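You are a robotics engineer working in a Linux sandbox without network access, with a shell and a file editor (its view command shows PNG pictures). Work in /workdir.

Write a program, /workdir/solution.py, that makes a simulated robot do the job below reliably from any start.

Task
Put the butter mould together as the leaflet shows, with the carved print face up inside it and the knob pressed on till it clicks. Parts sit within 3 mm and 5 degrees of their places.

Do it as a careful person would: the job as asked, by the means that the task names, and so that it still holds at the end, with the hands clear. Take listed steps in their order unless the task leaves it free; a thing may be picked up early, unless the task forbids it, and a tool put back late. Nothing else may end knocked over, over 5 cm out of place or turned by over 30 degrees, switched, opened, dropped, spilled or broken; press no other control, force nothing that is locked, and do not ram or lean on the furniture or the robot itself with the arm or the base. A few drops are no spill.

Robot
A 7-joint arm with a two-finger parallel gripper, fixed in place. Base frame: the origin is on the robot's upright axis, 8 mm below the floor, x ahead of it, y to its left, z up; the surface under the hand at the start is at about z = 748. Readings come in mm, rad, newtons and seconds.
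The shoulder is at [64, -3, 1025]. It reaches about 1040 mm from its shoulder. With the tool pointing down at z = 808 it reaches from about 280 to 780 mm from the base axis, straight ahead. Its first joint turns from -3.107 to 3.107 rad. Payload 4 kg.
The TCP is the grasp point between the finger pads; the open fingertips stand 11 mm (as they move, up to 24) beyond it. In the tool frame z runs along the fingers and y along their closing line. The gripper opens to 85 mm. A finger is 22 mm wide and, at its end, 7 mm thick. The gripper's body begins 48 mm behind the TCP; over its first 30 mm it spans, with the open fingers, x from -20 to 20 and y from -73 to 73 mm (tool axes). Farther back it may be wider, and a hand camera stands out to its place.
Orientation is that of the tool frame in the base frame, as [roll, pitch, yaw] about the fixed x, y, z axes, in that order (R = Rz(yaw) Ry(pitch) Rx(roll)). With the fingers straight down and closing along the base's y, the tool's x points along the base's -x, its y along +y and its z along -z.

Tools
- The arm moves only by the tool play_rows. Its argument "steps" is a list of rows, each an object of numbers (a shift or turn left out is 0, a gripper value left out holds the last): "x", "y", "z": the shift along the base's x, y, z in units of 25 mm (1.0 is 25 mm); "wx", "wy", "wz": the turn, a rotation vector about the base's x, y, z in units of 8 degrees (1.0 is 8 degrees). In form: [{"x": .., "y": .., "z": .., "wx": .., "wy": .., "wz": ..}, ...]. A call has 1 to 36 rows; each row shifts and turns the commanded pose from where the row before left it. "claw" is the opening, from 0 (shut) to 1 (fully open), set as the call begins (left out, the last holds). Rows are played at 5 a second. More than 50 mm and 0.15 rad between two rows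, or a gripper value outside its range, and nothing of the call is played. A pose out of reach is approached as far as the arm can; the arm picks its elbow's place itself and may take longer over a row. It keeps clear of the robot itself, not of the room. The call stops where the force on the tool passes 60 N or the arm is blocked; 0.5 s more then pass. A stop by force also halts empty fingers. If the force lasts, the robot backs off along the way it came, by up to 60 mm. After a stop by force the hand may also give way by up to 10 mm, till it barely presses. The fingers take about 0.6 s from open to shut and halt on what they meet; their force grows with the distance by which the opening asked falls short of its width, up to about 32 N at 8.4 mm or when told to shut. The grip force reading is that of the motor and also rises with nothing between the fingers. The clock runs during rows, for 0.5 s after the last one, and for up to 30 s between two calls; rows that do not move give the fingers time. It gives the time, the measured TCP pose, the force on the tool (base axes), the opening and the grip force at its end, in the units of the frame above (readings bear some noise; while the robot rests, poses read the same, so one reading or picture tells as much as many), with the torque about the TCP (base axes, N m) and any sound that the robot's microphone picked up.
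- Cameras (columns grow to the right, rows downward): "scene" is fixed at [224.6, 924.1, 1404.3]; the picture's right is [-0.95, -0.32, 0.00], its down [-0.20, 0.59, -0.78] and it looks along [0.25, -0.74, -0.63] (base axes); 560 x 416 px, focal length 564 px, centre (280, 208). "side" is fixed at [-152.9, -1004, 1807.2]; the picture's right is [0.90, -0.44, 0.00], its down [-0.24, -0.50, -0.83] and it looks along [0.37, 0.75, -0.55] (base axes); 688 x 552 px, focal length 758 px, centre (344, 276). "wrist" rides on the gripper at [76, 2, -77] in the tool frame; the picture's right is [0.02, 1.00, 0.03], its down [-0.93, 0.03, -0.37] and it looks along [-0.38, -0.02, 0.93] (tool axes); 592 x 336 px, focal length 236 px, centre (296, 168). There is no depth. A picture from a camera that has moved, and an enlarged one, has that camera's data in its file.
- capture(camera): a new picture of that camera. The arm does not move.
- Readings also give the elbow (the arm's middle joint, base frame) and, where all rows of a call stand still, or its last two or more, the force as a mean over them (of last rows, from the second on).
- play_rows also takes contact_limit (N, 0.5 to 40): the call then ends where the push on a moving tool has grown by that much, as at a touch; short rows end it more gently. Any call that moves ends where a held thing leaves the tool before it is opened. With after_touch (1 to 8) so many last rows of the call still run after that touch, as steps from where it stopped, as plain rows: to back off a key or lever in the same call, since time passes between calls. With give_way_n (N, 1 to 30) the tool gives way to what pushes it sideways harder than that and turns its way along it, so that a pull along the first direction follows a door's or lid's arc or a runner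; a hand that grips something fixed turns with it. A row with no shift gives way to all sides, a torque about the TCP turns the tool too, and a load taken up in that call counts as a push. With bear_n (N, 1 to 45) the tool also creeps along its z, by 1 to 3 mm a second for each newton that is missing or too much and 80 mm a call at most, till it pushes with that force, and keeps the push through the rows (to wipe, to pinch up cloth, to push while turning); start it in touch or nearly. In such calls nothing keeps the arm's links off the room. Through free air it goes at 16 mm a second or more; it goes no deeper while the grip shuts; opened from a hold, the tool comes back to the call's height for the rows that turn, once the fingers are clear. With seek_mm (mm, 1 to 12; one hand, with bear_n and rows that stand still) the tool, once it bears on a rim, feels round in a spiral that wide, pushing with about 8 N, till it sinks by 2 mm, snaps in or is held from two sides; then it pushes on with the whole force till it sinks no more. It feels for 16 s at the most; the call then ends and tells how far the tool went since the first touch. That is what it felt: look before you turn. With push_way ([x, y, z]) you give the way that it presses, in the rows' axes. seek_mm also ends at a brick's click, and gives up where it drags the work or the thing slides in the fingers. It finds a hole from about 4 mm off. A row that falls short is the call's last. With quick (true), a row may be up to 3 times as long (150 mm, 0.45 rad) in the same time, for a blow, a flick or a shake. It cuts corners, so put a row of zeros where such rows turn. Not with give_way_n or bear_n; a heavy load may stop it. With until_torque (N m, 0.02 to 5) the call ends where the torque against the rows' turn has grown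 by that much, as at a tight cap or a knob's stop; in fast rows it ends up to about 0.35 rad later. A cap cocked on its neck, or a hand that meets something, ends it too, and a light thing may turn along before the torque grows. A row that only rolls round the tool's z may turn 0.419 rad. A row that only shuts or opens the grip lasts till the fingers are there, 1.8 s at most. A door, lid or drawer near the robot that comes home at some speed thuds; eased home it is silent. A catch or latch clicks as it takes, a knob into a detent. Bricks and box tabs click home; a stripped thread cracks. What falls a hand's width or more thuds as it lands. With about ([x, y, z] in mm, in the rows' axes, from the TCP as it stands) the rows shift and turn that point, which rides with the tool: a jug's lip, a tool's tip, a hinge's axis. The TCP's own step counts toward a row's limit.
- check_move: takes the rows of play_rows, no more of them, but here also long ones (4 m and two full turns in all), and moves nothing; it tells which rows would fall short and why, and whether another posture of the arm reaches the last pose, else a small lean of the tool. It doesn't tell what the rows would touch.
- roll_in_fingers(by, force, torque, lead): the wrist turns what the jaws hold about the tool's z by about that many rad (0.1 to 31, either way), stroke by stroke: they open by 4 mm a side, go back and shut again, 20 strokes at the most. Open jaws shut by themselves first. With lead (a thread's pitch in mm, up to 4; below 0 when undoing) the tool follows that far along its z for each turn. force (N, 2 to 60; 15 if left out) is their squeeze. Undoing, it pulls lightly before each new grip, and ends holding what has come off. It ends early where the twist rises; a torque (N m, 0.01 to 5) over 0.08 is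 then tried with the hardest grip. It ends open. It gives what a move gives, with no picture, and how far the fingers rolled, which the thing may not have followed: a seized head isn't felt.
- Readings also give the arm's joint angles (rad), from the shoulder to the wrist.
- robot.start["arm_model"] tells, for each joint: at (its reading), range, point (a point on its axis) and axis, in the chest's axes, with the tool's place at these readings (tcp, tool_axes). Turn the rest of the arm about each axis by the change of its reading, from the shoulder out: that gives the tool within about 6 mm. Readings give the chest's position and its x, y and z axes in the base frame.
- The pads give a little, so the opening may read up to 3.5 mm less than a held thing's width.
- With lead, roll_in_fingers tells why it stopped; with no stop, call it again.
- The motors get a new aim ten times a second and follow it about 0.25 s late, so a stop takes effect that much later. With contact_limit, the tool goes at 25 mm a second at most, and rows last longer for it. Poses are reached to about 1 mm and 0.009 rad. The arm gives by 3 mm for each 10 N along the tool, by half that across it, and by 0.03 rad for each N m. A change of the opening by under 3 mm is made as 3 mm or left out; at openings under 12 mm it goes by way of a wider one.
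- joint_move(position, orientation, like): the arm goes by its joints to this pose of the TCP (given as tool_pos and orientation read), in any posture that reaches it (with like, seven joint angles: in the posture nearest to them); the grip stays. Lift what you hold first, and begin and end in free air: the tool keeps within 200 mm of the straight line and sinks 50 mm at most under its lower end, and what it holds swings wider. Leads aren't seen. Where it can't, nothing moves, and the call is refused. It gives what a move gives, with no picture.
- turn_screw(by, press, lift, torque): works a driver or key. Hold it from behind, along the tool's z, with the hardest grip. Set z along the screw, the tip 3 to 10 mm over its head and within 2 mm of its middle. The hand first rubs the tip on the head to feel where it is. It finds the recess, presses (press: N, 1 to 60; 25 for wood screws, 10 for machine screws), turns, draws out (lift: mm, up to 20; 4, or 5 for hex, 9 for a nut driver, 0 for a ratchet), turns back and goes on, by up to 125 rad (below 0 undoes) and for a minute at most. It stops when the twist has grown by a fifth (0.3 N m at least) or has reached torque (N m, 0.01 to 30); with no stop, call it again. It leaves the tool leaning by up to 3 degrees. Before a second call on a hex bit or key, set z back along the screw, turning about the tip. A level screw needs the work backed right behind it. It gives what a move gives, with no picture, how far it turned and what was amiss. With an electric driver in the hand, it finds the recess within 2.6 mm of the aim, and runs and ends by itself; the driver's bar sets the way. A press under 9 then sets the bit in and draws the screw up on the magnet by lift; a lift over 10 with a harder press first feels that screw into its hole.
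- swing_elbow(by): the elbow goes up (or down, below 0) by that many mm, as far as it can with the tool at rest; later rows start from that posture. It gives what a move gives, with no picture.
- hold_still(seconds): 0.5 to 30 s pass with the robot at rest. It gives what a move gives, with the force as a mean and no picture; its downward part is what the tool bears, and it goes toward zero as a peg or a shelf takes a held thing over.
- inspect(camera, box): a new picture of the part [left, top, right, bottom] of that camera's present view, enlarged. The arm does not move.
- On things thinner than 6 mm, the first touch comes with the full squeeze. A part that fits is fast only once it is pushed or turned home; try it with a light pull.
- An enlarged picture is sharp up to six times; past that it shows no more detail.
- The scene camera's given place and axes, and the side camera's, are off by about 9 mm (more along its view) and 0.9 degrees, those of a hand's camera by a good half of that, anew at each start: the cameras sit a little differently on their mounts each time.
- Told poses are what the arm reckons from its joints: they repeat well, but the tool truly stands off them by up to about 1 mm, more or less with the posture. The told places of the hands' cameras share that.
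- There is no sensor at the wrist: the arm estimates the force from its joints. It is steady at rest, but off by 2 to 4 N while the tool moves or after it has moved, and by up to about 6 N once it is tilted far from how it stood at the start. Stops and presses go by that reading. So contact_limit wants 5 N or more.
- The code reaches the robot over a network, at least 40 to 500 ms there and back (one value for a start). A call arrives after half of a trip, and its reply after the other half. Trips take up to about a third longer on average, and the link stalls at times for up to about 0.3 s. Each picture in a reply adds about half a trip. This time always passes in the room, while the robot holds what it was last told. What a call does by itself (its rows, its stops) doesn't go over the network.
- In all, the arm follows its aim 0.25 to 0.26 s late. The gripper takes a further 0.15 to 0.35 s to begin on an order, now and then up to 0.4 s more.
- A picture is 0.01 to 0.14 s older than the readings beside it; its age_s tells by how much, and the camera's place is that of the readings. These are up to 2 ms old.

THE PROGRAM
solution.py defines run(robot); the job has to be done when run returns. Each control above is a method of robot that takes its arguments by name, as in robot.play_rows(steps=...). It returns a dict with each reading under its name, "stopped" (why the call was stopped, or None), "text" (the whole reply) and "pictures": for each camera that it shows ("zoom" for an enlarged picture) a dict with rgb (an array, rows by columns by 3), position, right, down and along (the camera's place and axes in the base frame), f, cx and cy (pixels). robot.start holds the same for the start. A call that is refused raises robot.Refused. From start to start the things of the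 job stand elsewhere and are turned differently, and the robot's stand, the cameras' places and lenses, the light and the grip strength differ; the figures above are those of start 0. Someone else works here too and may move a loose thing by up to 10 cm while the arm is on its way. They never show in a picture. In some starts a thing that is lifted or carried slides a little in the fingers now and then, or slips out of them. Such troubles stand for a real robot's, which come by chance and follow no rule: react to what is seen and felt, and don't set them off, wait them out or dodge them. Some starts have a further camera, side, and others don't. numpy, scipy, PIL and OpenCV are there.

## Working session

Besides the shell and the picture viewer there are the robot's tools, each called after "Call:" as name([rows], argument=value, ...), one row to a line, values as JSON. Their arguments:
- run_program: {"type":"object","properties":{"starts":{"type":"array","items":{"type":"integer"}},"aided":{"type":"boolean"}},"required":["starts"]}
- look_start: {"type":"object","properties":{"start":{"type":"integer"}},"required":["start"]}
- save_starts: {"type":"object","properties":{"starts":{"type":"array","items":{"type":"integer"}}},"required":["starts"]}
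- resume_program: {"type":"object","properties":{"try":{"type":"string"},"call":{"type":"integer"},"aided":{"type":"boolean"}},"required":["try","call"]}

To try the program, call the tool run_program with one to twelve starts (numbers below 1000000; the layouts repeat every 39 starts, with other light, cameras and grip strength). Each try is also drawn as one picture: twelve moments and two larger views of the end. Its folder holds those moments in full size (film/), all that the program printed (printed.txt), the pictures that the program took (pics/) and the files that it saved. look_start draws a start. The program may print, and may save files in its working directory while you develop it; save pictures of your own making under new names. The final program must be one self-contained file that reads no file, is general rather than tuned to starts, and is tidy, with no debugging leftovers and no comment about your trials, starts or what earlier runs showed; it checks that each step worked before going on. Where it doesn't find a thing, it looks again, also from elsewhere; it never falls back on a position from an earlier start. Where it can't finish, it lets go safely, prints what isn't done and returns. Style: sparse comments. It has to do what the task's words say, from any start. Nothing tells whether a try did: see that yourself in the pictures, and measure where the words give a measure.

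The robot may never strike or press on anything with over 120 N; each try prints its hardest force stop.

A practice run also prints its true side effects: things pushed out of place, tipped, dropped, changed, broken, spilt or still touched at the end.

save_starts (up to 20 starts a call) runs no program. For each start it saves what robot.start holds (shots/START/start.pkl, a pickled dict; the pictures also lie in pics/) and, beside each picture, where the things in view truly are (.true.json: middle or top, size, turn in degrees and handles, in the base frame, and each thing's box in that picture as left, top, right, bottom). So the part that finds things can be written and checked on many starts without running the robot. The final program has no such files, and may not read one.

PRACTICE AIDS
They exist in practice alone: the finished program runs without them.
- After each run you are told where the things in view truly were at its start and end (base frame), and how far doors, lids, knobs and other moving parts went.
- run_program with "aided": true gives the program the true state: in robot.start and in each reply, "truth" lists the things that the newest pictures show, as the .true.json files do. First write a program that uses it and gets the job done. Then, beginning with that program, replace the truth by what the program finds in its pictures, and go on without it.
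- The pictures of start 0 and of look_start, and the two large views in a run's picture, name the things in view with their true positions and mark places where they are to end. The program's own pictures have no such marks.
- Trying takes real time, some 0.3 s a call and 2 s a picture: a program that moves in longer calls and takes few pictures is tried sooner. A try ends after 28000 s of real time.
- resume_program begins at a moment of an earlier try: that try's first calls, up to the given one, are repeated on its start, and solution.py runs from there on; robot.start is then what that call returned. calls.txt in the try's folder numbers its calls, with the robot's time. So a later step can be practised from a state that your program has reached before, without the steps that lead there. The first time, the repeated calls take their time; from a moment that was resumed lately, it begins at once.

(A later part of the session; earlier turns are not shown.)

```bash
cd /workdir && wc -l src/*.py dev/*.py && cat src/a_geom.py src/b_parts.py
```

```text
   242 src/a_geom.py
    68 src/b_parts.py
   185 src/c_fit.py
   340 src/d_find.py
   213 src/e_arm.py
   148 src/f_plan.py
   213 src/g_bench.py
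   398 src/h_job.py
    35 dev/base0.py
    30 dev/data.py
    16 dev/dbg.py
    13 dev/draw.py
    14 dev/exp.py
    19 dev/exp_collect.py
    70 dev/expbase.py
    12 dev/load.py
    27 dev/measure1.py
    14 dev/mont.py
    12 dev/pics.py
    28 dev/plan_test.py
    56 dev/shapefit.py
    32 dev/stage_a.py
    53 dev/stage_c.py
     4 dev/sub.py
    10 dev/truth.py
    49 dev/wrap.py
  2301 total
"""Assemble the butter mould: print, side boards, end boards, yokes, plunger, knob.

Parts are found by fitting their edge models to pictures of the hand camera, which is first
calibrated on the mould base. Lengths are in mm, poses are 4x4 matrices in the base frame.
"""
import collections
import functools
import itertools

import cv2
import numpy as np
from scipy.ndimage import maximum_filter1d
from scipy.spatial import ConvexHull
from scipy.spatial.transform import Rotation

X, Y, Z = np.eye(3)
DEG = np.pi / 180


class Mishap(Exception):
    """A step didn't go as planned."""


def check(fine, complaint):
    if not fine:
        raise Mishap(complaint)


# ---------------------------------------------------------------- geometry

def pose(at=(0, 0, 0), turn=(0, 0, 0)):
    T = np.eye(4)
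    T[:3, :3] = Rotation.from_rotvec(np.array(turn, float)).as_matrix()
    T[:3, 3] = at
    return T


def poses(at, turns):
    Ts = np.tile(np.eye(4), (len(at), 1, 1))
    Ts[:, :3, :3], Ts[:, :3, 3] = Rotation.from_rotvec(turns).as_matrix(), at
    return Ts


def small(step):
    return pose(step[:3], step[3:])


def spin(axis, angle):
    return pose(turn=axis * angle)


def inv(T):
    out = np.eye(4)
    out[:3, :3] = T[:3, :3].T
    out[:3, 3] = -T[:3, :3].T @ T[:3, 3]
    return out


def apply(T, points):
    return np.asarray(points) @ T[:3, :3].T + T[:3, 3]


def spread(Ts, points):
    """The points under each of a stack of poses."""
    return points @ Ts[:, :3, :3].swapaxes(1, 2) + Ts[:, None, :3, 3]


def shifted(T, by):
    return pose(by) @ T


def moved(T, step):
    """T shifted by step[:3] and turned about its own origin by the rotation vector step[3:]."""
    turn = Rotation.from_rotvec(np.array(step[3:], float)) * Rotation.from_matrix(T[:3, :3])
    return pose(T[:3, 3] + step[:3], turn.as_rotvec())


def offset(A, B):
    return np.r_[B[:3, 3] - A[:3, 3], Rotation.from_matrix(B[:3, :3] @ A[:3, :3].T).as_rotvec()]


def gap(A, B):
    d = offset(A, B)
    return norm(d[:3]), norm(d[3:])


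def swing(a, b):
    """The shortest rotation vector that takes direction a to b."""
    axis = np.cross(a, b)
    return (unit(axis) if norm(axis) > 1e-9 else X) * np.arctan2(norm(axis), np.dot(a, b))


def heading(T):
    return np.arctan2(T[1, 0], T[0, 0])


def wrap(angle):
    return (angle + np.pi) % (2 * np.pi) - np.pi


def norm(v):
    return np.linalg.norm(v, axis=-1)


def unit(v):
    return v / np.maximum(norm(v), 1e-9)[..., None]


def box(*values):
    return np.array(list(itertools.product(*values)), float)


def prism(outline, ys):
    return np.array([(x, y, z) for x, z in outline for y in ys], float)


def mirrored(points):
    return [points, points * (-1, 1, 1)]


def ring(count):
    a = np.arange(count) * 2 * np.pi / count
    return np.c_[np.cos(a), np.sin(a), 0 * a]


def scatter(points, spacing):
    """Points spread over the surface of a convex solid."""
    out = []
    for a, b, c in points[ConvexHull(points).simplices]:
        n = int(max(norm(b - a), norm(c - a), norm(c - b)) / spacing) + 1
        out += [a + (b - a) * i / n + (c - a) * j / n for i in range(n + 1) for j in range(n + 1 - i)]
    out = np.vstack([points, out])
    return out[np.unique(np.round(out / spacing * 1.2), axis=0, return_index=True)[1]]


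def far_apart(points, count):
    """The indices of so many points, each as far as can be from those before it."""
    chosen, distance = [], norm(points - points.mean(0)) + 1e6
    for _ in range(min(count, len(points))):
        chosen.append(distance.argmax())
        distance = np.minimum(distance, norm(points - points[chosen[-1]]))
    return chosen


class Shape:
    """A union of convex solids and turned (radius, height) profiles, with samples of its edges."""

    def __init__(self, solids=(), turned=(), spacing=3.0):
        self.turned = [(np.array(at, float), np.array(profile, float)) for at, profile in turned]
        self.solids = list(solids) + [np.vstack([at + r * ring(12) + z * Z for r, z in profile])
                                      for at, profile in self.turned]
        self.faces = [np.unique(ConvexHull(s).equations.round(5) + 0.0, axis=0) for s in self.solids]
        self.planes = np.vstack(self.faces)
        self.first = np.cumsum([0] + [len(f) for f in self.faces[:-1]])
        self.corners = np.vstack(self.solids)
        self.lo, self.hi = self.corners.min(0), self.corners.max(0)
        self.middle = (self.lo + self.hi) / 2
        self.radius = norm(self.corners - self.middle).max()
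        samples = [self._along(a, b, spacing) for s, f in zip(solids, self.faces) for a, b in self._edges(s, f)]
        for at, profile in self.turned:
            for r, z in profile:
                out = ring(max(12, int(2 * np.pi * r / spacing)))
                samples.append(np.c_[at + r * out + z * Z, np.cross(Z, out)])
        samples = np.vstack(samples)
        samples = samples[np.sort(np.unique(samples[:, :3].round(1), axis=0, return_index=True)[1])]
        filled, inward = self._wedges(samples)
        self.edges = samples[(filled < 0.44) | ((filled > 0.6) & (filled < 0.9))]
        self.ridges = np.c_[samples, inward, np.cos(np.pi * filled)][filled < 0.44]

    @functools.lru_cache(None)
    def landmarks(self, count):
        """Well spread samples of the outer edges: point, direction, and axis and cosine of the wedge behind."""
        lines = self.ridges[:, 3:6, None] * self.ridges[:, None, 3:6]
        return self.ridges[far_apart(np.c_[self.ridges[:, :3], 12 * lines.reshape(-1, 9)], count)]

    def core(self):
        """Points that fill the shape."""
        points = box(*(np.linspace(lo + 2.5, hi - 2.5, int(min((hi - lo) / 3, 30))) for lo, hi in zip(self.lo, self.hi)))
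        return points[self.distance(points) < -1.5]

    def skin(self, spacing):
        points = np.vstack([scatter(s, spacing) for s in self.solids])
        return points[self.distance(points) > -0.2]

    @staticmethod
    def _edges(points, planes):
        on = np.abs(points @ planes[:, :3].T + planes[:, 3]) < 1e-2
        return [(points[i], points[j]) for i, j in itertools.combinations(range(len(points)), 2)
                if (on[i] & on[j]).sum() >= 2]

    @staticmethod
    def _along(a, b, spacing):
        a, b = np.array(a, float), np.array(b, float)
        n = max(1, int(norm(b - a) / spacing))
        return np.c_[a + np.outer((np.arange(n) + 0.5) / n, b - a), np.tile(unit(b - a), (n, 1))]

    def _wedges(self, samples):
        """How much of the space round each edge sample the shape fills, and in which direction."""
        t = samples[:, 3:]
        u = unit(np.cross(t, (0.31, 0.57, 0.76)))
        around = ring(24)[:, :1] * u[:, None] + ring(24)[:, 1:2] * np.cross(t, u)[:, None]
        inside = (self.distance((samples[:, None, :3] + 0.5 * around).reshape(-1, 3)) < 1e-3).reshape(len(t), -1)
        return inside.mean(1), unit((around * inside[..., None]).sum(1))

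    def distance(self, points):
        """A lower bound of the distance to the shape; below zero inside it."""
        d = points @ self.planes[:, :3].T + self.planes[:, 3]
        return np.maximum.reduceat(d, self.first, axis=1).min(1)

    def free_way(self, eye, points, grow):
        """The share of the way from the eye to each point that lies before the shape."""
        d0 = self.planes[:, :3] @ eye + self.planes[:, 3] - grow
        slope = (points - eye) @ self.planes[:, :3].T
        t = -d0 / np.where(np.abs(slope) < 1e-9, 1e-9, slope)
        enter = np.maximum.reduceat(np.where(slope <= -1e-9, t, 0), self.first, axis=1)
        leave = np.minimum.reduceat(np.where(slope > -1e-9, t, 1), self.first, axis=1)
        return np.where(enter < np.minimum(leave, 1), enter, 1).min(1)

    def outline(self, eye):
        """Edge samples (point, direction), with the sides of turned pieces as seen from eye."""
        samples = [self.edges]
        for at, profile in self.turned:
            to_eye = (eye - at) * (1, 1, 0)
            for (r0, z0), (r1, z1) in zip(profile, profile[1:]):
                if z1 - z0 > 2.5:
                    cos = (r0 + (r1 - r0) / (z1 - z0) * (eye[2] - at[2] - z0)) / max(norm(to_eye), 1e-6)
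                    for side in (-1, 1) if abs(cos) < 0.95 else ():
                        out = cos * unit(to_eye) + side * np.sqrt(1 - cos ** 2) * np.cross(Z, unit(to_eye))
                        samples.append(self._along(at + r0 * out + z0 * Z, at + r1 * out + z1 * Z, 2.0))
        return np.vstack(samples)


def slotted(length, width, height, floor, slots):
    """The solids of a slab with lengthwise slots (y, length, width), in order of y."""
    xs, zs = (-length / 2, length / 2), (floor, height)
    solids, y0 = [box(xs, (-width / 2, width / 2), (0, floor))], -width / 2
    for y, long, wide in slots:
        solids += [box(xs, (y0, y - wide / 2), zs)]
        solids += mirrored(box((long / 2, length / 2), (y - wide / 2, y + wide / 2), zs))
        y0 = y + wide / 2
    return solids + [box(xs, (y0, width / 2), zs)]


# ---------------------------------------------------------------- the parts

BASE_TOP, SLOT_FLOOR, SLOT_Y = 36.0, 26.0, 36.0
BLOCK_TOP, BLOCK_FLOOR = 22.0, 9.0
GROOVE_X, NOTCH_X, NOTCH_FLOOR = 61.0, 81.0, 62.0
KNOB_TOP = 32.0
PEG = [(4, 36), (4, 42.5), (2.5, 44)]

SHAPES = {
    "base": Shape(slotted(260, 156, BASE_TOP, SLOT_FLOOR, [(-SLOT_Y, 194.8, 12.7), (SLOT_Y, 194.8, 12.7)]),
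                  [((-35, 0, 0), PEG), ((35, 0, 0), PEG)], spacing=4.0),
    "block": Shape(slotted(224, 160, BLOCK_TOP, BLOCK_FLOOR, [(-55, 120, 16), (0, 72, 14), (55, 199, 14)]), spacing=4.0),
    "print": Shape([box((-54, 54), (-29, 29), (0, 16))]),
    "side board": Shape([box((-54.6, 54.6), (-6, 6), (0, 70))]
                        + mirrored(box((54.6, 67.4), (-6, 2), (0, 70)))
                        + mirrored(box((67.4, 73.5), (-6, 6), (0, 70)))
                        + mirrored(box((73.5, 88.5), (-6, 6), (0, NOTCH_FLOOR)))
                        + mirrored(box((88.5, 97), (-6, 6), (0, 70))), spacing=2.0),
    "end board": Shape([box((-33.5, 33.5), (-6, 6), (0, 60))], spacing=2.0),
    "yoke": Shape([prism([(-56.7, 25), (-56.7, 41), (-50.5, 47), (50.5, 47), (56.7, 41), (56.7, 25)], (-7, 7))]
                  + mirrored(box((42.7, 56.7), (-7, 7), (0, 25))), spacing=2.0),
    "plunger": Shape([box((-54, 54), (-29, 29), (0, 12))],
                     [((0, 0, 0), [(14, 12), (14, 75.5)]), ((0, 0, 0), [(3.9, 75.5), (3.9, 85.4), (2.4, 87)])]),
    "knob": Shape(turned=[((0, 0, 0), [(12, 0), (12, 9)]),
                          ((0, 0, 0), [(18, 9), (21, 13), (21, 25.5), (19, 30), (10, KNOB_TOP)])], spacing=2.0),
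    "leaflet": Shape([prism([(0, 0), (134, 265), (193, 0)], (-210, 210))], spacing=8.0),
}

HALF_TURN, QUARTER_TURN = spin(Z, np.pi), spin(Z, np.pi / 2)
SAME = {kind: [np.eye(4), HALF_TURN] for kind in SHAPES}
SAME["side board"] = SAME["leaflet"] = [np.eye(4)]
SAME["end board"] += [pose(60 * Z, np.pi * X), pose(60 * Z, np.pi * Y)]
SAME["knob"] = [spin(Z, a) for a in np.arange(0, 360, 30) * DEG]

# Turns about its middle after which a part looks nearly, but not quite, the same.
ALIKE = {"block": [np.pi * Z], "side board": [np.pi * X, np.pi * Y, np.pi * Z], "end board": [np.pi / 2 * Y],
         "yoke": [np.pi * X], "knob": [np.pi * X]}

# Where a draining block can hold a part.
RACK = {"side board": (0, 55, BLOCK_FLOOR), "end board": (0, 0, BLOCK_FLOOR), "yoke": (0, -55, BLOCK_FLOOR)}

# Which of a part's own directions can point up when it rests on the table.
UPS = {kind: [Z, Y, -Y, X, -X, -Z] for kind in ("print", "side board", "end board", "yoke", "knob")}
UPS["plunger"] = [Z] + [unit(np.array(v)) for s in (1, -1) for v in ((0, 63.5 * s, -15), (63.5 * s, 0, -40))]

# Closing line, width, and points that the tool's axis may run through.
JAWS = {
    "print": [(Y, 58, [(0, 0, 8), (30, 0, 8), (-30, 0, 8)]), (Z, 16, [(0, 0, 8), (30, 0, 8), (-30, 0, 8)])],
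    "side board": [(Y, 12, [(0, 0, 45), (0, 0, 25)]), (Z, 70, [(0, 0, 35), (30, 0, 35), (-30, 0, 35)])],
    "end board": [(Y, 12, [(0, 0, 30)]), (X, 67, [(0, 0, 30), (0, 0, 15), (0, 0, 45)]), (Z, 60, [(0, 0, 30)])],
    "yoke": [(Y, 14, [(0, 0, 35.5)]), (Z, 22, [(0, 0, 36)])],
    "plunger": [(axis, 28, [(0, 0, 52)]) for axis in ring(12)[:6]],
    "knob": [(axis, 42, [(0, 0, 19)]) for axis in ring(12)[:6]],
}

THINGS = {"base": 1, "block": 2, "side board": 2, "plunger": 1, "print": 1, "end board": 2, "yoke": 2, "knob": 1}

# The leaflet's order: kind, places on the base, depth of the way in, and the parts that guide it.
STEPS = [
    ("print", [pose(BASE_TOP * Z)], 8.0, ["base"]),
    ("side board", [T @ pose((0, -SLOT_Y, SLOT_FLOOR)) for T in (np.eye(4), HALF_TURN)], 10.0, ["base"]),
    ("end board", [pose((x, 0, BASE_TOP)) @ QUARTER_TURN for x in (-GROOVE_X, GROOVE_X)], 60.0, ["side board"]),
    ("yoke", [pose((x, 0, SLOT_FLOOR + NOTCH_FLOOR - 25)) @ QUARTER_TURN for x in (-NOTCH_X, NOTCH_X)], 33.0, ["side board"]),
    ("plunger", [pose((BASE_TOP + 16) * Z)], 44.0, ["side board", "end board"]),
    ("knob", [pose((BASE_TOP + 16 + 75.5) * Z)], 11.5, ["plunger"]),
]
```

```bash
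cd /workdir && cat src/c_fit.py src/d_find.py
```

```text
# ---------------------------------------------------------------- fitting models to pictures

class Part:
    def __init__(self, kind, T, shape=None):
        self.kind, self.T, self.shape = kind, T, shape or SHAPES[kind]
        self.score = self.shown = 0.0

    def at(self, T):
        return Part(self.kind, T, self.shape)

    def turned(self, turn):
        """The pose after a turn about the part's own middle and axes."""
        return self.T @ pose(self.shape.middle, turn) @ pose(-self.shape.middle)

    @property
    def middle(self):
        return apply(self.T, self.shape.middle)

    @property
    def corners(self):
        return apply(self.T, self.shape.corners)

    def distance(self, points):
        return self.shape.distance(apply(inv(self.T), points))

    def free_way(self, eye, points, grow=-0.15):
        ray, centre = points - eye, self.middle - eye
        nearest = np.clip(ray @ centre / (ray * ray).sum(1), 0, 1)
        near = norm(ray * nearest[:, None] - centre) < self.shape.radius + 2 * abs(grow)
        share = np.ones(len(points))
        if near.any():
            back = inv(self.T)
            share[near] = self.shape.free_way(apply(back, eye), apply(back, points[near]), grow)
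        return share


def camera_pose(picture):
    T = np.eye(4)
    T[:3, :3] = Rotation.from_matrix(np.c_[picture["right"], picture["down"], picture["along"]]).as_matrix()
    T[:3, 3] = picture["position"]
    return T


class View:
    """A picture, the camera's told pose, its correction, the play (mm) left in that, and the robot's parts in it.

    sway tells how the camera moves with each of 13 errors: six of its own pose and seven of the arm's joints.
    """

    def __init__(self, picture, fix, screens=(), play=0.25, screws=np.zeros((7, 6))):
        self.told, self.fix, self.screens, self.play = camera_pose(picture), fix, list(screens), play
        shifts, turns = screws[:, :3] + np.cross(screws[:, 3:], self.told[:3, 3]), screws[:, 3:]
        self.sway = np.vstack([np.eye(6), np.c_[shifts @ self.told[:3, :3], turns @ self.told[:3, :3]]]).T
        self.f, self.centre = picture["f"], np.array([picture["cx"], picture["cy"]]) - 0.5
        self.image = cv2.GaussianBlur(np.asarray(picture["rgb"], np.float32), (0, 0), 0.7)
        self.size = np.array(self.image.shape[1::-1])

    @property
    def T(self):
        return self.told @ self.fix

    def project(self, points):
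        local = apply(inv(self.T), points)
        return self.centre + self.f * local[:, :2] / np.maximum(local[:, 2:], 1.0), local

    def rays(self, uv):
        return np.c_[(uv - self.centre) / self.f, np.ones(len(uv))] @ self.T[:3, :3].T

    def sees(self, points, others=()):
        uv, local = self.project(points)
        seen = (local[:, 2] > 20) & (uv > 4).all(1) & (uv < self.size - 5).all(1)
        eye = self.T[:3, 3]
        for part, grow in [(p, -0.15) for p in others] + [(p, 2.0) for p in self.screens]:
            if seen.any():
                seen[seen] = part.free_way(eye, points[seen], grow) >= 1
        return seen

    def colours(self, uv):
        uv = np.asarray(uv, np.float32)
        flat = uv.reshape(len(uv), -1, 2)
        return cv2.remap(self.image, flat, None, cv2.INTER_LINEAR,
                         borderMode=cv2.BORDER_REPLICATE).reshape(uv.shape[:-1] + (3,))

    def edge_samples(self, part, others):
        """The part's edge samples that this picture shows, in the part's frame."""
        samples = part.shape.outline(apply(inv(part.T), self.T[:3, 3]))
        return samples[self.sees(apply(part.T, samples[:, :3]), [part, *others])]

    def match(self, part, samples, reach):
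        """For each sample, how far (px) across its edge the picture shows one, and how clearly."""
        points = apply(part.T, samples[:, :3])
        uv, local = self.project(points)
        scale = self.f / local[:, 2]
        along = self.project(points + samples[:, 3:] @ part.T[:3, :3].T)[0] - uv
        foreshortened = norm(along) / scale
        along = unit(along)
        across = along[:, ::-1] * (1, -1)
        span = np.clip(reach * scale, 1.6, 30)
        n = int(span.max()) + 2
        steps = np.arange(-n - 1, n + 2.0)
        strip = self.colours(uv[:, None, None] + steps[:, None, None] * across[:, None, None]
                             + np.array([-2.4, -0.8, 0.8, 2.4])[:, None] * along[:, None, None])
        profile = strip.mean(2)
        level = profile.mean(2)
        slope = norm(profile[:, 2:] - profile[:, :-2]) / (level[:, 2:] + level[:, :-2] + 160)
        ripple = norm(strip[:, 1:-1, 2:].mean(2) - strip[:, 1:-1, :2].mean(2)) / (2 * level[:, 1:-1] + 160)
        before, here, after = slope[:, :-2], slope[:, 1:-1], slope[:, 2:]
        place = steps[2:-2] + np.clip(0.5 * (after - before) / np.maximum(2 * here - before - after, 1e-6), -0.5, 0.5)
        clear = np.maximum(here - 0.5 * ripple[:, 1:-1] - 0.008, 0)
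        clear = clear / (clear + 0.03) * ((here >= before) & (here > after) & (np.abs(place) < span[:, None]))
        best = (clear * np.exp(-(place / span[:, None]) ** 2)).argmax(1)
        rows = np.arange(len(best))
        lever = np.c_[across, -(across * local[:, :2]).sum(1) / local[:, 2]] * scale[:, None]
        return place[rows, best], clear[rows, best] * np.minimum(1, 2 * foreshortened), scale, lever, points, local

    def support(self, part, others):
        """Points on the part's visible edges, their weights (more for rare directions) and how well each is met."""
        samples = self.edge_samples(part, others)
        weight = (10 + ((samples[:, 3:] @ samples[:, 3:].T) ** 2 > 0.8).sum(1)) ** -0.5
        met = np.minimum(1, 3 * self.match(part, samples, 0.6)[1]) if len(samples) else weight
        return apply(part.T, samples[:, :3]), weight, met


def fit(parts, views, others=(), slack=(3, 3, 0.7, 0.002, 0.002, 0.03), axes=np.eye(4),
        reaches=(3, 2, 1.2, 0.7, 0.5), lens=None):
    """Move the parts as one body till their edges meet the pictures', and score them.

    slack is how far the first part may be from its present pose: along the axes and about them.
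    With lens, the slack of the camera (mm, rad) and of the joints, the views are corrected too and their errors returned.
    """
    scenes = [[q for q in list(parts) + [o for o in others if o not in parts] if q is not p] for p in parts]
    start, fixes, errors = parts[0].T, [view.fix for view in views], np.zeros(13 + 6 * len(views))
    slack = 1e-6 + np.r_[slack, np.repeat(lens or (0, 0, 0), (3, 3, 7)), np.repeat([(view.play, 0.0006) for view in views], 3)]
    frame = np.eye(len(slack))
    frame[:3, :3] = frame[3:6, 3:6] = axes[:3, :3]
    prior = frame @ np.diag(slack ** -2) @ frame.T
    for k, reach in enumerate(reaches):
        if k % 2 == 0:
            shown = [(i, v, p, v.edge_samples(p, scene)) for i, v in enumerate(views) for p, scene in zip(parts, scenes)]
        found = [np.zeros((0, 3 + len(slack)))]
        for i, view, part, samples in shown:
            if len(samples):
                miss, clear, scale, lever, points, local = view.match(part, samples, reach)
                J = np.zeros((len(miss), len(slack)))
                push = lever @ view.T[:3, :3].T
                J[:, :6] = np.c_[push, np.cross(points - parts[0].T[:3, 3], push)]
                J[:, 19 + 6 * i:25 + 6 * i] = camera = -np.c_[lever, np.cross(local, lever)]
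                J[:, 6:19] = camera @ view.sway
                found.append(np.c_[miss, clear / (0.8 ** 2 + (0.5 * scale) ** 2), np.maximum(1.2, reach * scale), J])
        found = np.vstack(found)
        miss, weight, width, J = found[:, 0], found[:, 1], found[:, 2], found[:, 3:]
        now, step = np.r_[offset(start, parts[0].T), errors.ravel()], np.zeros(len(slack))
        for tight in (1.0, 0.6, 0.4, 0.4):
            w = weight / (1 + ((miss - J @ step) / (tight * width)) ** 2) ** 2
            step = np.linalg.solve(J.T @ (J * w[:, None]) + prior, J.T @ (w * miss) - prior @ now)
        change = pose(parts[0].T[:3, 3] + step[:3], step[3:6]) @ pose(-parts[0].T[:3, 3])
        errors += step[6:]
        for part in parts:
            part.T = change @ part.T
        for view, fix, own in zip(views, fixes, errors[13:].reshape(-1, 6)):
            view.fix = fix @ small(view.sway @ errors[:13] + own)
    for part, scene in zip(parts, scenes):
        _, weight, met = map(np.concatenate, zip(*(view.support(part, scene) for view in views)))
        part.score, part.shown = weight @ met / (1 + weight.sum()), weight.sum()
    if lens:
        return errors[:13]
    for view, fix in zip(views, fixes):
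        view.fix = fix


def align(view, parts, lens=(0.5, 0.003), reaches=(3, 2), others=()):
    """Correct the view's camera till the parts meet the picture; how well they then do."""
    copies = [p.at(p.T) for p in parts]
    fit(copies, [view], others, np.zeros(6), reaches=reaches, lens=(*lens, 0))
    return joint_score(copies)


def joint_score(parts):
    return sum(p.score * (p.shown + 1) for p in parts) / (1 + sum(p.shown for p in parts))


def best(parts):
    return max(parts, key=lambda part: part.score)


# ---------------------------------------------------------------- searching pictures for parts

DIRECTIONS, COARSE = 8, 3


class Clues:
    """The edges in a view that no known part explains, and how far one sees past the known parts."""

    def __init__(self, view, known=()):
        self.view, image = view, view.image
        level = cv2.GaussianBlur(image.mean(2), (0, 0), 1.5)
        slopes = [cv2.Sobel(image, cv2.CV_32F, *order) / (8 * level[..., None] + 640) for order in ((1, 0), (0, 1))]
        xx, xy, yy = ((a * b).sum(2) for a, b in itertools.combinations_with_replacement(slopes, 2))
        angle = np.arctan2(2 * xy, xx - yy) / 2
        dx, dy = (np.int16(1000 * np.sqrt(xx + yy) * f(angle)) for f in (np.cos, np.sin))
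        self.edges = cv2.Canny(dx, dy, 16, 30, L2gradient=True)
        self.direction = (angle / np.pi + 0.5) * DIRECTIONS
        self.blue = np.uint8(image[..., 2] > 1.12 * image[..., 0] + 6)
        self.bare = cv2.distanceTransform(self.blue, cv2.DIST_L2, 3)
        uv = np.stack(np.meshgrid(*(np.arange(1, n + COARSE, COARSE) for n in view.size)), -1)
        self.depth = np.full(uv.shape[:2], 2000.0)
        self.rays = view.rays(uv.reshape(-1, 2)) * 2000
        self.taken, self.points, self.met = np.zeros_like(self.edges), np.zeros((0, 3)), np.zeros(0)
        for screen in view.screens:
            self.cover(screen, 3.0)
        self.explain(known)

    def confine(self, top):
        """Leave out the table's rim and what lies beside it."""
        eye = self.view.T[:3, 3]
        height = eye[2] - top[0, 2]
        beyond, above = (outside(top, eye + self.rays * h / np.maximum(-self.rays[:, 2:], 1)).reshape(self.depth.shape)
                         for h in (height, height - 110))
        self.depth[(beyond > 35) & (above > 0)] = 0
        rim = cv2.HoughLinesP(cv2.dilate(self.edges * self.enlarged(beyond > -15), np.ones((2, 2))), 1, 0.25 * DEG, 60,
                              minLineLength=140 * self.view.f / height, maxLineGap=3)
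        if rim is not None:
            cv2.polylines(self.taken, rim.reshape(-1, 2, 2), False, 1, 2)
        self.edges[self.taken > 0] = 0

    def enlarged(self, mask):
        return mask.repeat(COARSE, 0).repeat(COARSE, 1)[:self.view.size[1], :self.view.size[0]]

    def cover(self, part, grow=-0.15):
        eye = self.view.T[:3, 3]
        share = part.free_way(eye, eye + self.rays, grow).reshape(self.depth.shape)
        self.depth = np.minimum(self.depth, 2000 * share)
        if part.kind not in THINGS:
            self.edges[self.enlarged(share < 1)] = 0
        kept = part.free_way(eye, self.points) >= 1
        self.points, self.met = self.points[kept], self.met[kept]

    def explain(self, parts):
        view = self.view
        for part in parts:
            self.cover(part)
        for part in parts:
            others = [p for p in parts if p is not part]
            samples, (points, _, met) = view.edge_samples(part, others), view.support(part, others)
            ends = [view.project(apply(part.T, samples[:, :3] + s * samples[:, 3:]))[0] for s in (-2, 2)]
            cv2.polylines(self.taken, np.int32(np.stack(ends, 1).round()), False, 1, 2)
            self.points, self.met = np.vstack([self.points, points]), np.r_[self.met, met]
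        self.edges[self.taken > 0] = 0
        self.__dict__.pop("to_edge", None)

    def weigh(self, part, known):
        """For and against a part: its own new edges should show, and the known edges behind it shouldn't."""
        points, weight, met = self.view.support(part, known)
        u, v = np.int32(self.view.project(points)[0].round()).T
        weight, met = weight * np.where(self.taken[v, u], 0.2, 1), np.where(self.bare[v, u] > 3, 0, met)
        hidden = self.met[part.free_way(self.view.T[:3, 3], self.points, -2.5) < 1]
        return weight @ met + 0.1 * (1 - hidden).sum(), weight.sum() + 0.1 * len(hidden)

    def to_edge(self):
        """For each direction, every pixel's distance to an edge that runs that way."""
        apart = (np.abs((self.direction - k + DIRECTIONS / 2) % DIRECTIONS - DIRECTIONS / 2) for k in range(DIRECTIONS))
        return np.minimum([cv2.distanceTransform(np.uint8((self.edges == 0) | (d > 0.85)), cv2.DIST_L2, 3) for d in apart], 999)

    def locate(self, local):
        """The pixels of points in the camera's frame, their scale, and whether they can be seen."""
        scale = self.view.f / np.maximum(local[2], 1)
        u, v = (np.int32(local[i] * scale + np.float32(self.view.centre[i] + 0.5)) for i in (0, 1))
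        seen = (local[2] > 20) & (u > 1) & (v > 1) & (u < self.view.size[0] - 2) & (v < self.view.size[1] - 2)
        u, v = u * seen, v * seen
        return u, v, scale, seen & (local[2] < self.depth[v // COARSE, u // COARSE] + 5)

    def carves(self, points, tolerance):
        """Whether the bare table shows through each point, and whether the point is in sight at all."""
        u, v, scale, seen = self.locate(np.moveaxis(np.float32(apply(inv(self.view.T), points)), -1, 0))
        return seen & (self.bare[v, u] > 1.5 + tolerance * scale), seen

    def tally(self, marks, Ts, tolerance):
        """For each pose, how many of the landmarks meet an edge, and how many are in sight."""
        local, marks = np.float32(inv(self.view.T) @ Ts), np.float32(marks)
        at, along, inward, wedge = marks[:, :3], marks[:, 3:6], marks[:, 6:9], marks[:, 9]
        turn = local[:, :3, :3].swapaxes(0, 1)
        points, run = turn @ at.T + local[:, :3, 3].T[..., None], turn @ along.T
        u, v, scale, seen = self.locate(points)
        aside = np.sqrt(np.maximum((points * points).sum(0) - (points * run).sum(0) ** 2, 0))
        seen &= -(points * (turn @ inward.T)).sum(0) < wedge * aside
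        du, dv = run[:2] * points[2] - points[:2] * run[2]
        seen &= (du * du + dv * dv > (0.3 * points[2]) ** 2) & (self.taken[v, u] == 0)
        way = np.int32(np.arctan2(dv, du) * np.float32(DIRECTIONS / np.pi) + np.float32(DIRECTIONS + 0.5)) % DIRECTIONS
        near = np.maximum(1 - (self.to_edge[way, v, u] / (1.5 + tolerance * scale)) ** 2, 0)
        return (np.where(self.bare[v, u] > 2 + tolerance * scale, -1, near) * seen).sum(1), seen.sum(1)


def rate(shape, Ts, clues, tolerance, count=80):
    """A rough rating, up to 1, of how well each pose explains the clues."""
    marks, found, total = shape.landmarks(count), np.zeros(len(Ts)), np.full(len(Ts), 0.2 * count)
    middles = spread(Ts, shape.middle[None])[:, 0]
    for clue in clues:
        uv, local = clue.view.project(middles)
        beyond = np.maximum(-uv, uv - clue.view.size).max(1) * np.maximum(local[:, 2], 1) / clue.view.f
        shown = np.flatnonzero(beyond < shape.radius)
        for rows in np.array_split(shown, len(shown) // 1000 + 1):
            met, seen = clue.tally(marks, Ts[rows], tolerance)
            found[rows] += met
            total[rows] += seen
    return found / total


def distinct_best(shape, Ts, rating, count, cell):
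    """The best poses, with no two in the same cell of places."""
    order = np.argsort(-rating)[:40 * count]
    corners = spread(Ts[order], box(*zip(shape.lo, shape.hi)))
    keys = np.round(np.c_[corners.mean(1), corners.std(1), (corners[..., 0] * corners[..., 1]).mean(1)
                          / shape.radius - corners[..., 0].mean(1) * corners[..., 1].mean(1) / shape.radius] / cell)
    return Ts[order[np.sort(np.unique(keys, axis=0, return_index=True)[1])[:count]]]


def sift(shape, seeds, clues, freedom, stages, axes=np.eye(4)):
    """Narrow the seeds down to a few poses, shaking the best at each stage along and about the free axes."""
    chance, Ts = np.random.default_rng(0), seeds
    for k, (tolerance, keep, shakes) in enumerate(stages):
        Ts = distinct_best(shape, Ts, rate(shape, Ts, clues, tolerance, 80 if k else 40), keep, 1.2 * tolerance)
        parents = np.repeat(Ts, shakes, axis=0)
        steps = chance.normal(size=(len(parents), 6)) * freedom * tolerance * np.repeat((0.5, 0.6 / shape.radius), 3)
        steps *= chance.choice((0.4, 1.0), (len(parents), 1))
        middles = spread(parents, shape.middle[None])[:, 0]
        parents[:, :3, 3] -= middles
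        Ts = np.vstack([Ts, poses(middles + steps[:, :3] @ axes[:3, :3].T, steps[:, 3:] @ axes[:3, :3].T) @ parents])
    return Ts


def resting(kind, up, yaw, at):
    """The pose of a part that rests with its middle over a point, with one of its own directions up."""
    T = spin(Z, yaw) @ pose(turn=swing(up, Z))
    return shifted(T, at - np.r_[apply(T, SHAPES[kind].middle)[:2], apply(T, SHAPES[kind].corners)[:, 2].min()])


def laid_out(kind, ups, spots, relief, clues, step, tolerance):
    """Poses of a part laid at the spots in every heading, without those that the bare table shows through."""
    shape, found = SHAPES[kind], [np.zeros((0, 4, 4))]
    probes = shape.core[far_apart(shape.core, 24)]
    for up in ups:
        level = resting(kind, up, 0, np.zeros(3))
        weight = apply(level, shape.core[norm(shape.core - shape.middle).argmin()])
        under = np.c_[spots[:, :2], relief.under(spots)]
        carved, seen = np.any([c.carves(under + weight[2] * Z, tolerance + norm(weight[:2])) for c in clues], axis=0)
        at = under[seen & ~carved & (under[:, 2] < relief.table + 125)]
        turn = np.pi if any(np.allclose(same[:3, :3] @ up, up) for same in SAME[kind][1:]) else 2 * np.pi
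        for yaw in np.arange(0, turn, min(0.9 * step / shape.radius, 0.2)) if kind != "knob" or up[2] < 0.9 else (0,):
            Ts = poses(at * (1, 1, 0), 0 * at) @ spin(Z, yaw) @ level
            points = spread(Ts, probes)
            rise = (relief.under(points) - points[..., 2]).max(1) + apply(level, probes)[:, 2].min()
            Ts[:, 2, 3] += rise
            points[..., 2] += rise[:, None]
            kept = np.flatnonzero(rise < relief.table + 125)
            for clue in clues:
                kept = kept[~clue.carves(points[kept, :8], tolerance)[0].any(1)]
            found.append(Ts[kept])
    return np.vstack(found)


def table_top(clues, table):
    """The outline of the table's blue top."""
    spots = box(np.arange(100, 1100, 10.0), np.arange(-800, 1000, 10.0), (table,))
    blue, seen = np.sum([clue.carves(spots, 0) for clue in clues], axis=0)
    _, patches = cv2.connectedComponents(np.uint8(2 * blue > seen).reshape(100, -1), connectivity=4)
    spots = spots[patches.ravel() == 1 + np.bincount(patches.ravel(), minlength=2)[1:].argmax()]
    check(len(spots) > 200, "the table isn't to be seen")
    return spots[ConvexHull(spots[:, :2]).vertices]


def outside(top, points):
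    sides = ConvexHull(top[:, :2]).equations
    return (points[:, :2] @ sides[:, :2].T + sides[:, 2]).max(1)


def spots_on(top, step, margin=20.0):
    spots = box(*(np.arange(lo - margin, hi + margin, step) for lo, hi in zip(top.min(0)[:2], top.max(0)[:2])), top[:1, 2])
    return spots[outside(top, spots) < margin]


def base_poses(views, table):
    """A few rough poses, one of which should be the base's."""
    shape, clues = SHAPES["base"], [Clues(view) for view in views]
    seeds = laid_out("base", [Z], spots_on(table_top(clues, table), 12), Relief(table, []), clues, 12, 10)
    Ts = sift(shape, np.vstack([seeds, [np.eye(4)]]), clues, (1, 1, 0.5, 0, 0, 1), [(14, 200, 10), (10, 60, 20), (6, 60, 0)])
    return [shifted(T, (table - T[2, 3]) * Z) for T in distinct_best(shape, Ts, -np.arange(len(Ts)), 3, 60)]


def overlap(part, others):
    core = apply(part.T, part.shape.core[::7])
    return sum((p.distance(core) < -1).mean() for p in others)


def missing(parts):
    return list((collections.Counter(THINGS) - collections.Counter(p.kind for p in parts)).elements())


LEVEL, FREE = np.array([1, 1, 0, 0, 0, 1]), np.ones(6)
FOUND, IN_SIGHT, CARVED = 0.62, 8.0, 0.028


class Search:
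    """Finds parts in a set of views, each among the edges that those found before it leave unexplained."""

    def __init__(self, views, known, top, centre=None, radius=np.inf):
        self.views, self.known, self.top = views, list(known), top
        self.centre, self.radius = top[0] if centre is None else centre, radius
        for view in views:
            align(view, self.known)
        self.clues = [Clues(view, self.known) for view in views]
        for clue in self.clues:
            clue.confine(top)

    def complete(self, sure):
        """Add what is missing and can be found: first whatever surely stands upright, then the rest, lying anyhow."""
        for kind in ["leaflet"] * all(p.kind != "leaflet" for p in self.known) + missing(self.known):
            part = self.upright(kind)
            dbg("upright", kind, part.middle.round(), part.score)
            if part.score > (sure if kind in UPS else FOUND):
                self.add(part)
        for kind in (kind for kind in missing(self.known) if kind in UPS):
            part = best([self.upright(kind), self.level(kind)])
            dbg("level", kind, part.middle.round(), part.score, part.T[2, :3])
            if part.score < 0.8:
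                rival = self.tilted(kind)
                dbg("tilted", kind, rival.middle.round(), rival.score, rival.T[2, :3])
                part = rival if rival.score > part.score + 0.03 else part
            if part.score > FOUND:
                self.add(part)
        return self.known

    def add(self, part):
        if part.kind == "print":
            part.T = face_up(part, self.views, self.known)
        self.known.append(part)
        for clue in self.clues:
            if part.shape.radius > 120:
                align(clue.view, self.known)
            clue.explain([part])

    def spots(self, step):
        spots = spots_on(self.top, step)
        return spots[(norm((spots - self.centre)[:, :2]) < self.radius) & (norm((spots - SHOULDER)[:, :2]) < 920)]

    def lying(self, kind, ups, step, on=None):
        relief = Relief(self.top[0, 2], self.known if on is None else on)
        return laid_out(kind, ups, self.spots(step), relief, self.clues, step, step)

    def slots(self, kind):
        """The places made for the part, and poses on the way into them."""
        racks = [p.T @ pose(RACK[kind]) for p in self.known if p.kind == "block" and kind in RACK]
        seats = [p.T @ shifted(place, up * Z) for p in self.known for name, places, depth, _ in STEPS
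                 if p.kind == "base" and name == kind for place in places for up in np.arange(0, depth + 3, 3.0)]
        return np.reshape(racks + seats, (-1, 4, 4))

    def upright(self, kind):
        if kind == "leaflet":
            spots = spots_on(self.top, 12, 60)
            facing = np.outer(np.arctan2(spots[:, 1], spots[:, 0]), Z)
            return self.pursue(kind, np.vstack([poses(spots, facing + a * Z) for a in np.arange(-1, 1, 0.05)]), LEVEL, 12)
        step = 12 if kind in ("base", "block") else 8
        homes = [p.T @ T @ pose(RACK[kind]) for p in self.known if p.kind == "block" and kind in RACK for T in SAME["block"]]
        return self.pursue(kind, self.lying(kind, [Z], step), LEVEL, step, homes)

    def level(self, kind):
        return self.pursue(kind, self.lying(kind, UPS[kind], 8), LEVEL, 8)

    def tilted(self, kind):
        ups = unit(box(*[np.linspace(-1, 1, 12)] * 3))
        ups = ups[np.all([ups @ (1, 2, 4) >= apply(same, ups) @ (1, 2, 4) - same[:3, 3] @ (1, 2, 4) - 1e-6 for same in SAME[kind]], axis=0)]
        ups = ups[far_apart(ups, 70 // len(SAME[kind]) + 3)]
        return self.pursue(kind, np.vstack([self.slots(kind), self.lying(kind, ups, 14)]), FREE, 12)

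    def pursue(self, kind, seeds, freedom, tolerance, likely=()):
        shape, free = SHAPES[kind], freedom is FREE
        stages = [(tolerance, 1500, 14), (8, 600, 25), (5, 200, 50), (3.5, 60, 100), (2, 20, 150), (1.5, 20, 0)] if free \
            else [(tolerance, 400, 10), (5, 100, 15), (2.5, 30, 20), (1.5, 20, 0)]
        Ts = sift(shape, np.vstack([seeds, [np.eye(4)]]), self.clues, freedom, stages)
        parts = [self.fitted(kind, T, free) for T in [*likely, *distinct_best(shape, Ts, -np.arange(len(Ts)), 4, 8)]]
        return best(parts + [self.fitted(kind, best(parts).turned(turn), free) for turn in ALIKE.get(kind, ())])

    def fitted(self, kind, T, free):
        part = Part(kind, T)
        fit([part], self.views, self.known, (4, 4, 4, 0.1, 0.1, 0.1) if free else (4, 4, 1, 0.003, 0.003, 0.1), reaches=(4, 3, 2, 1.2, 0.7))
        found, total = np.sum([clue.weigh(part, self.known) for clue in self.clues], axis=0)
        sunk = max(0, self.top[0, 2] - part.corners[:, 2].min() - 3)
        part.score = found / (total + 3) - 4 * overlap(part, self.known) - 0.04 * sunk
        return part


def face_up(part, views, others):
    """The print's pose, or the one turned over, whichever has the more finely patterned face as its top."""
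    def pattern(T):
        points, found = apply(T, box(np.arange(-42, 43, 1.5), np.arange(-12, 13, 1.5), part.shape.hi[2:])), []
        for view in views:
            seen = view.sees(points, others)
            if seen.mean() > 0.5 and unit(view.T[:3, 3] - T[:3, 3]) @ T[:3, 2] > 0.3:
                grey = np.log(view.colours(view.project(points)[0]).mean(1) + 20).reshape(-1, 17)
                found.append(np.median(np.abs(grey - cv2.GaussianBlur(grey, (0, 0), 2.5)).ravel()[seen]))
        return np.median(found) if found else CARVED

    return max(part.T, part.turned(np.pi * X), key=pattern)


def refind(part, views, scene, axes, slack, span, guesses=(), enough=0.9):
    """The part as the views show it: probably within the slack of its pose along and about the axes, surely within the span."""
    def fitted(T):
        copy = part.at(T)
        fit([copy], views, scene, slack, axes, (3.5, 3, 2, 1.5, 1, 0.7, 0.5))
        return copy

    found = best(map(fitted, [part.T, *guesses]))
    if found.score < enough and found.shown > IN_SIGHT:
        steps = box(*(np.arange(lo, hi + 1e-6, step) for lo, hi, step in zip(*span, np.repeat((3, 0.06), 3))))
        seeds = axes @ poses(steps[:, :3], steps[:, 3:]) @ inv(axes) @ part.T
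        Ts = sift(part.shape, seeds, [Clues(view, scene) for view in views], np.minimum(slack / np.repeat((2, 0.03), 3), 1) ** 2,
                  [(3, 200, 10), (1.5, 60, 20), (0.8, 20, 0)], axes)
        rival = best(map(fitted, distinct_best(part.shape, Ts, -np.arange(len(Ts)), 5, 3)))
        if rival.score > found.score + min(0.02 + np.dot(gap(found.T, rival.T), (0.01, 0.3)), 0.15):
            dbg("rival", found.score, rival.score)
            found = rival
    return found
```

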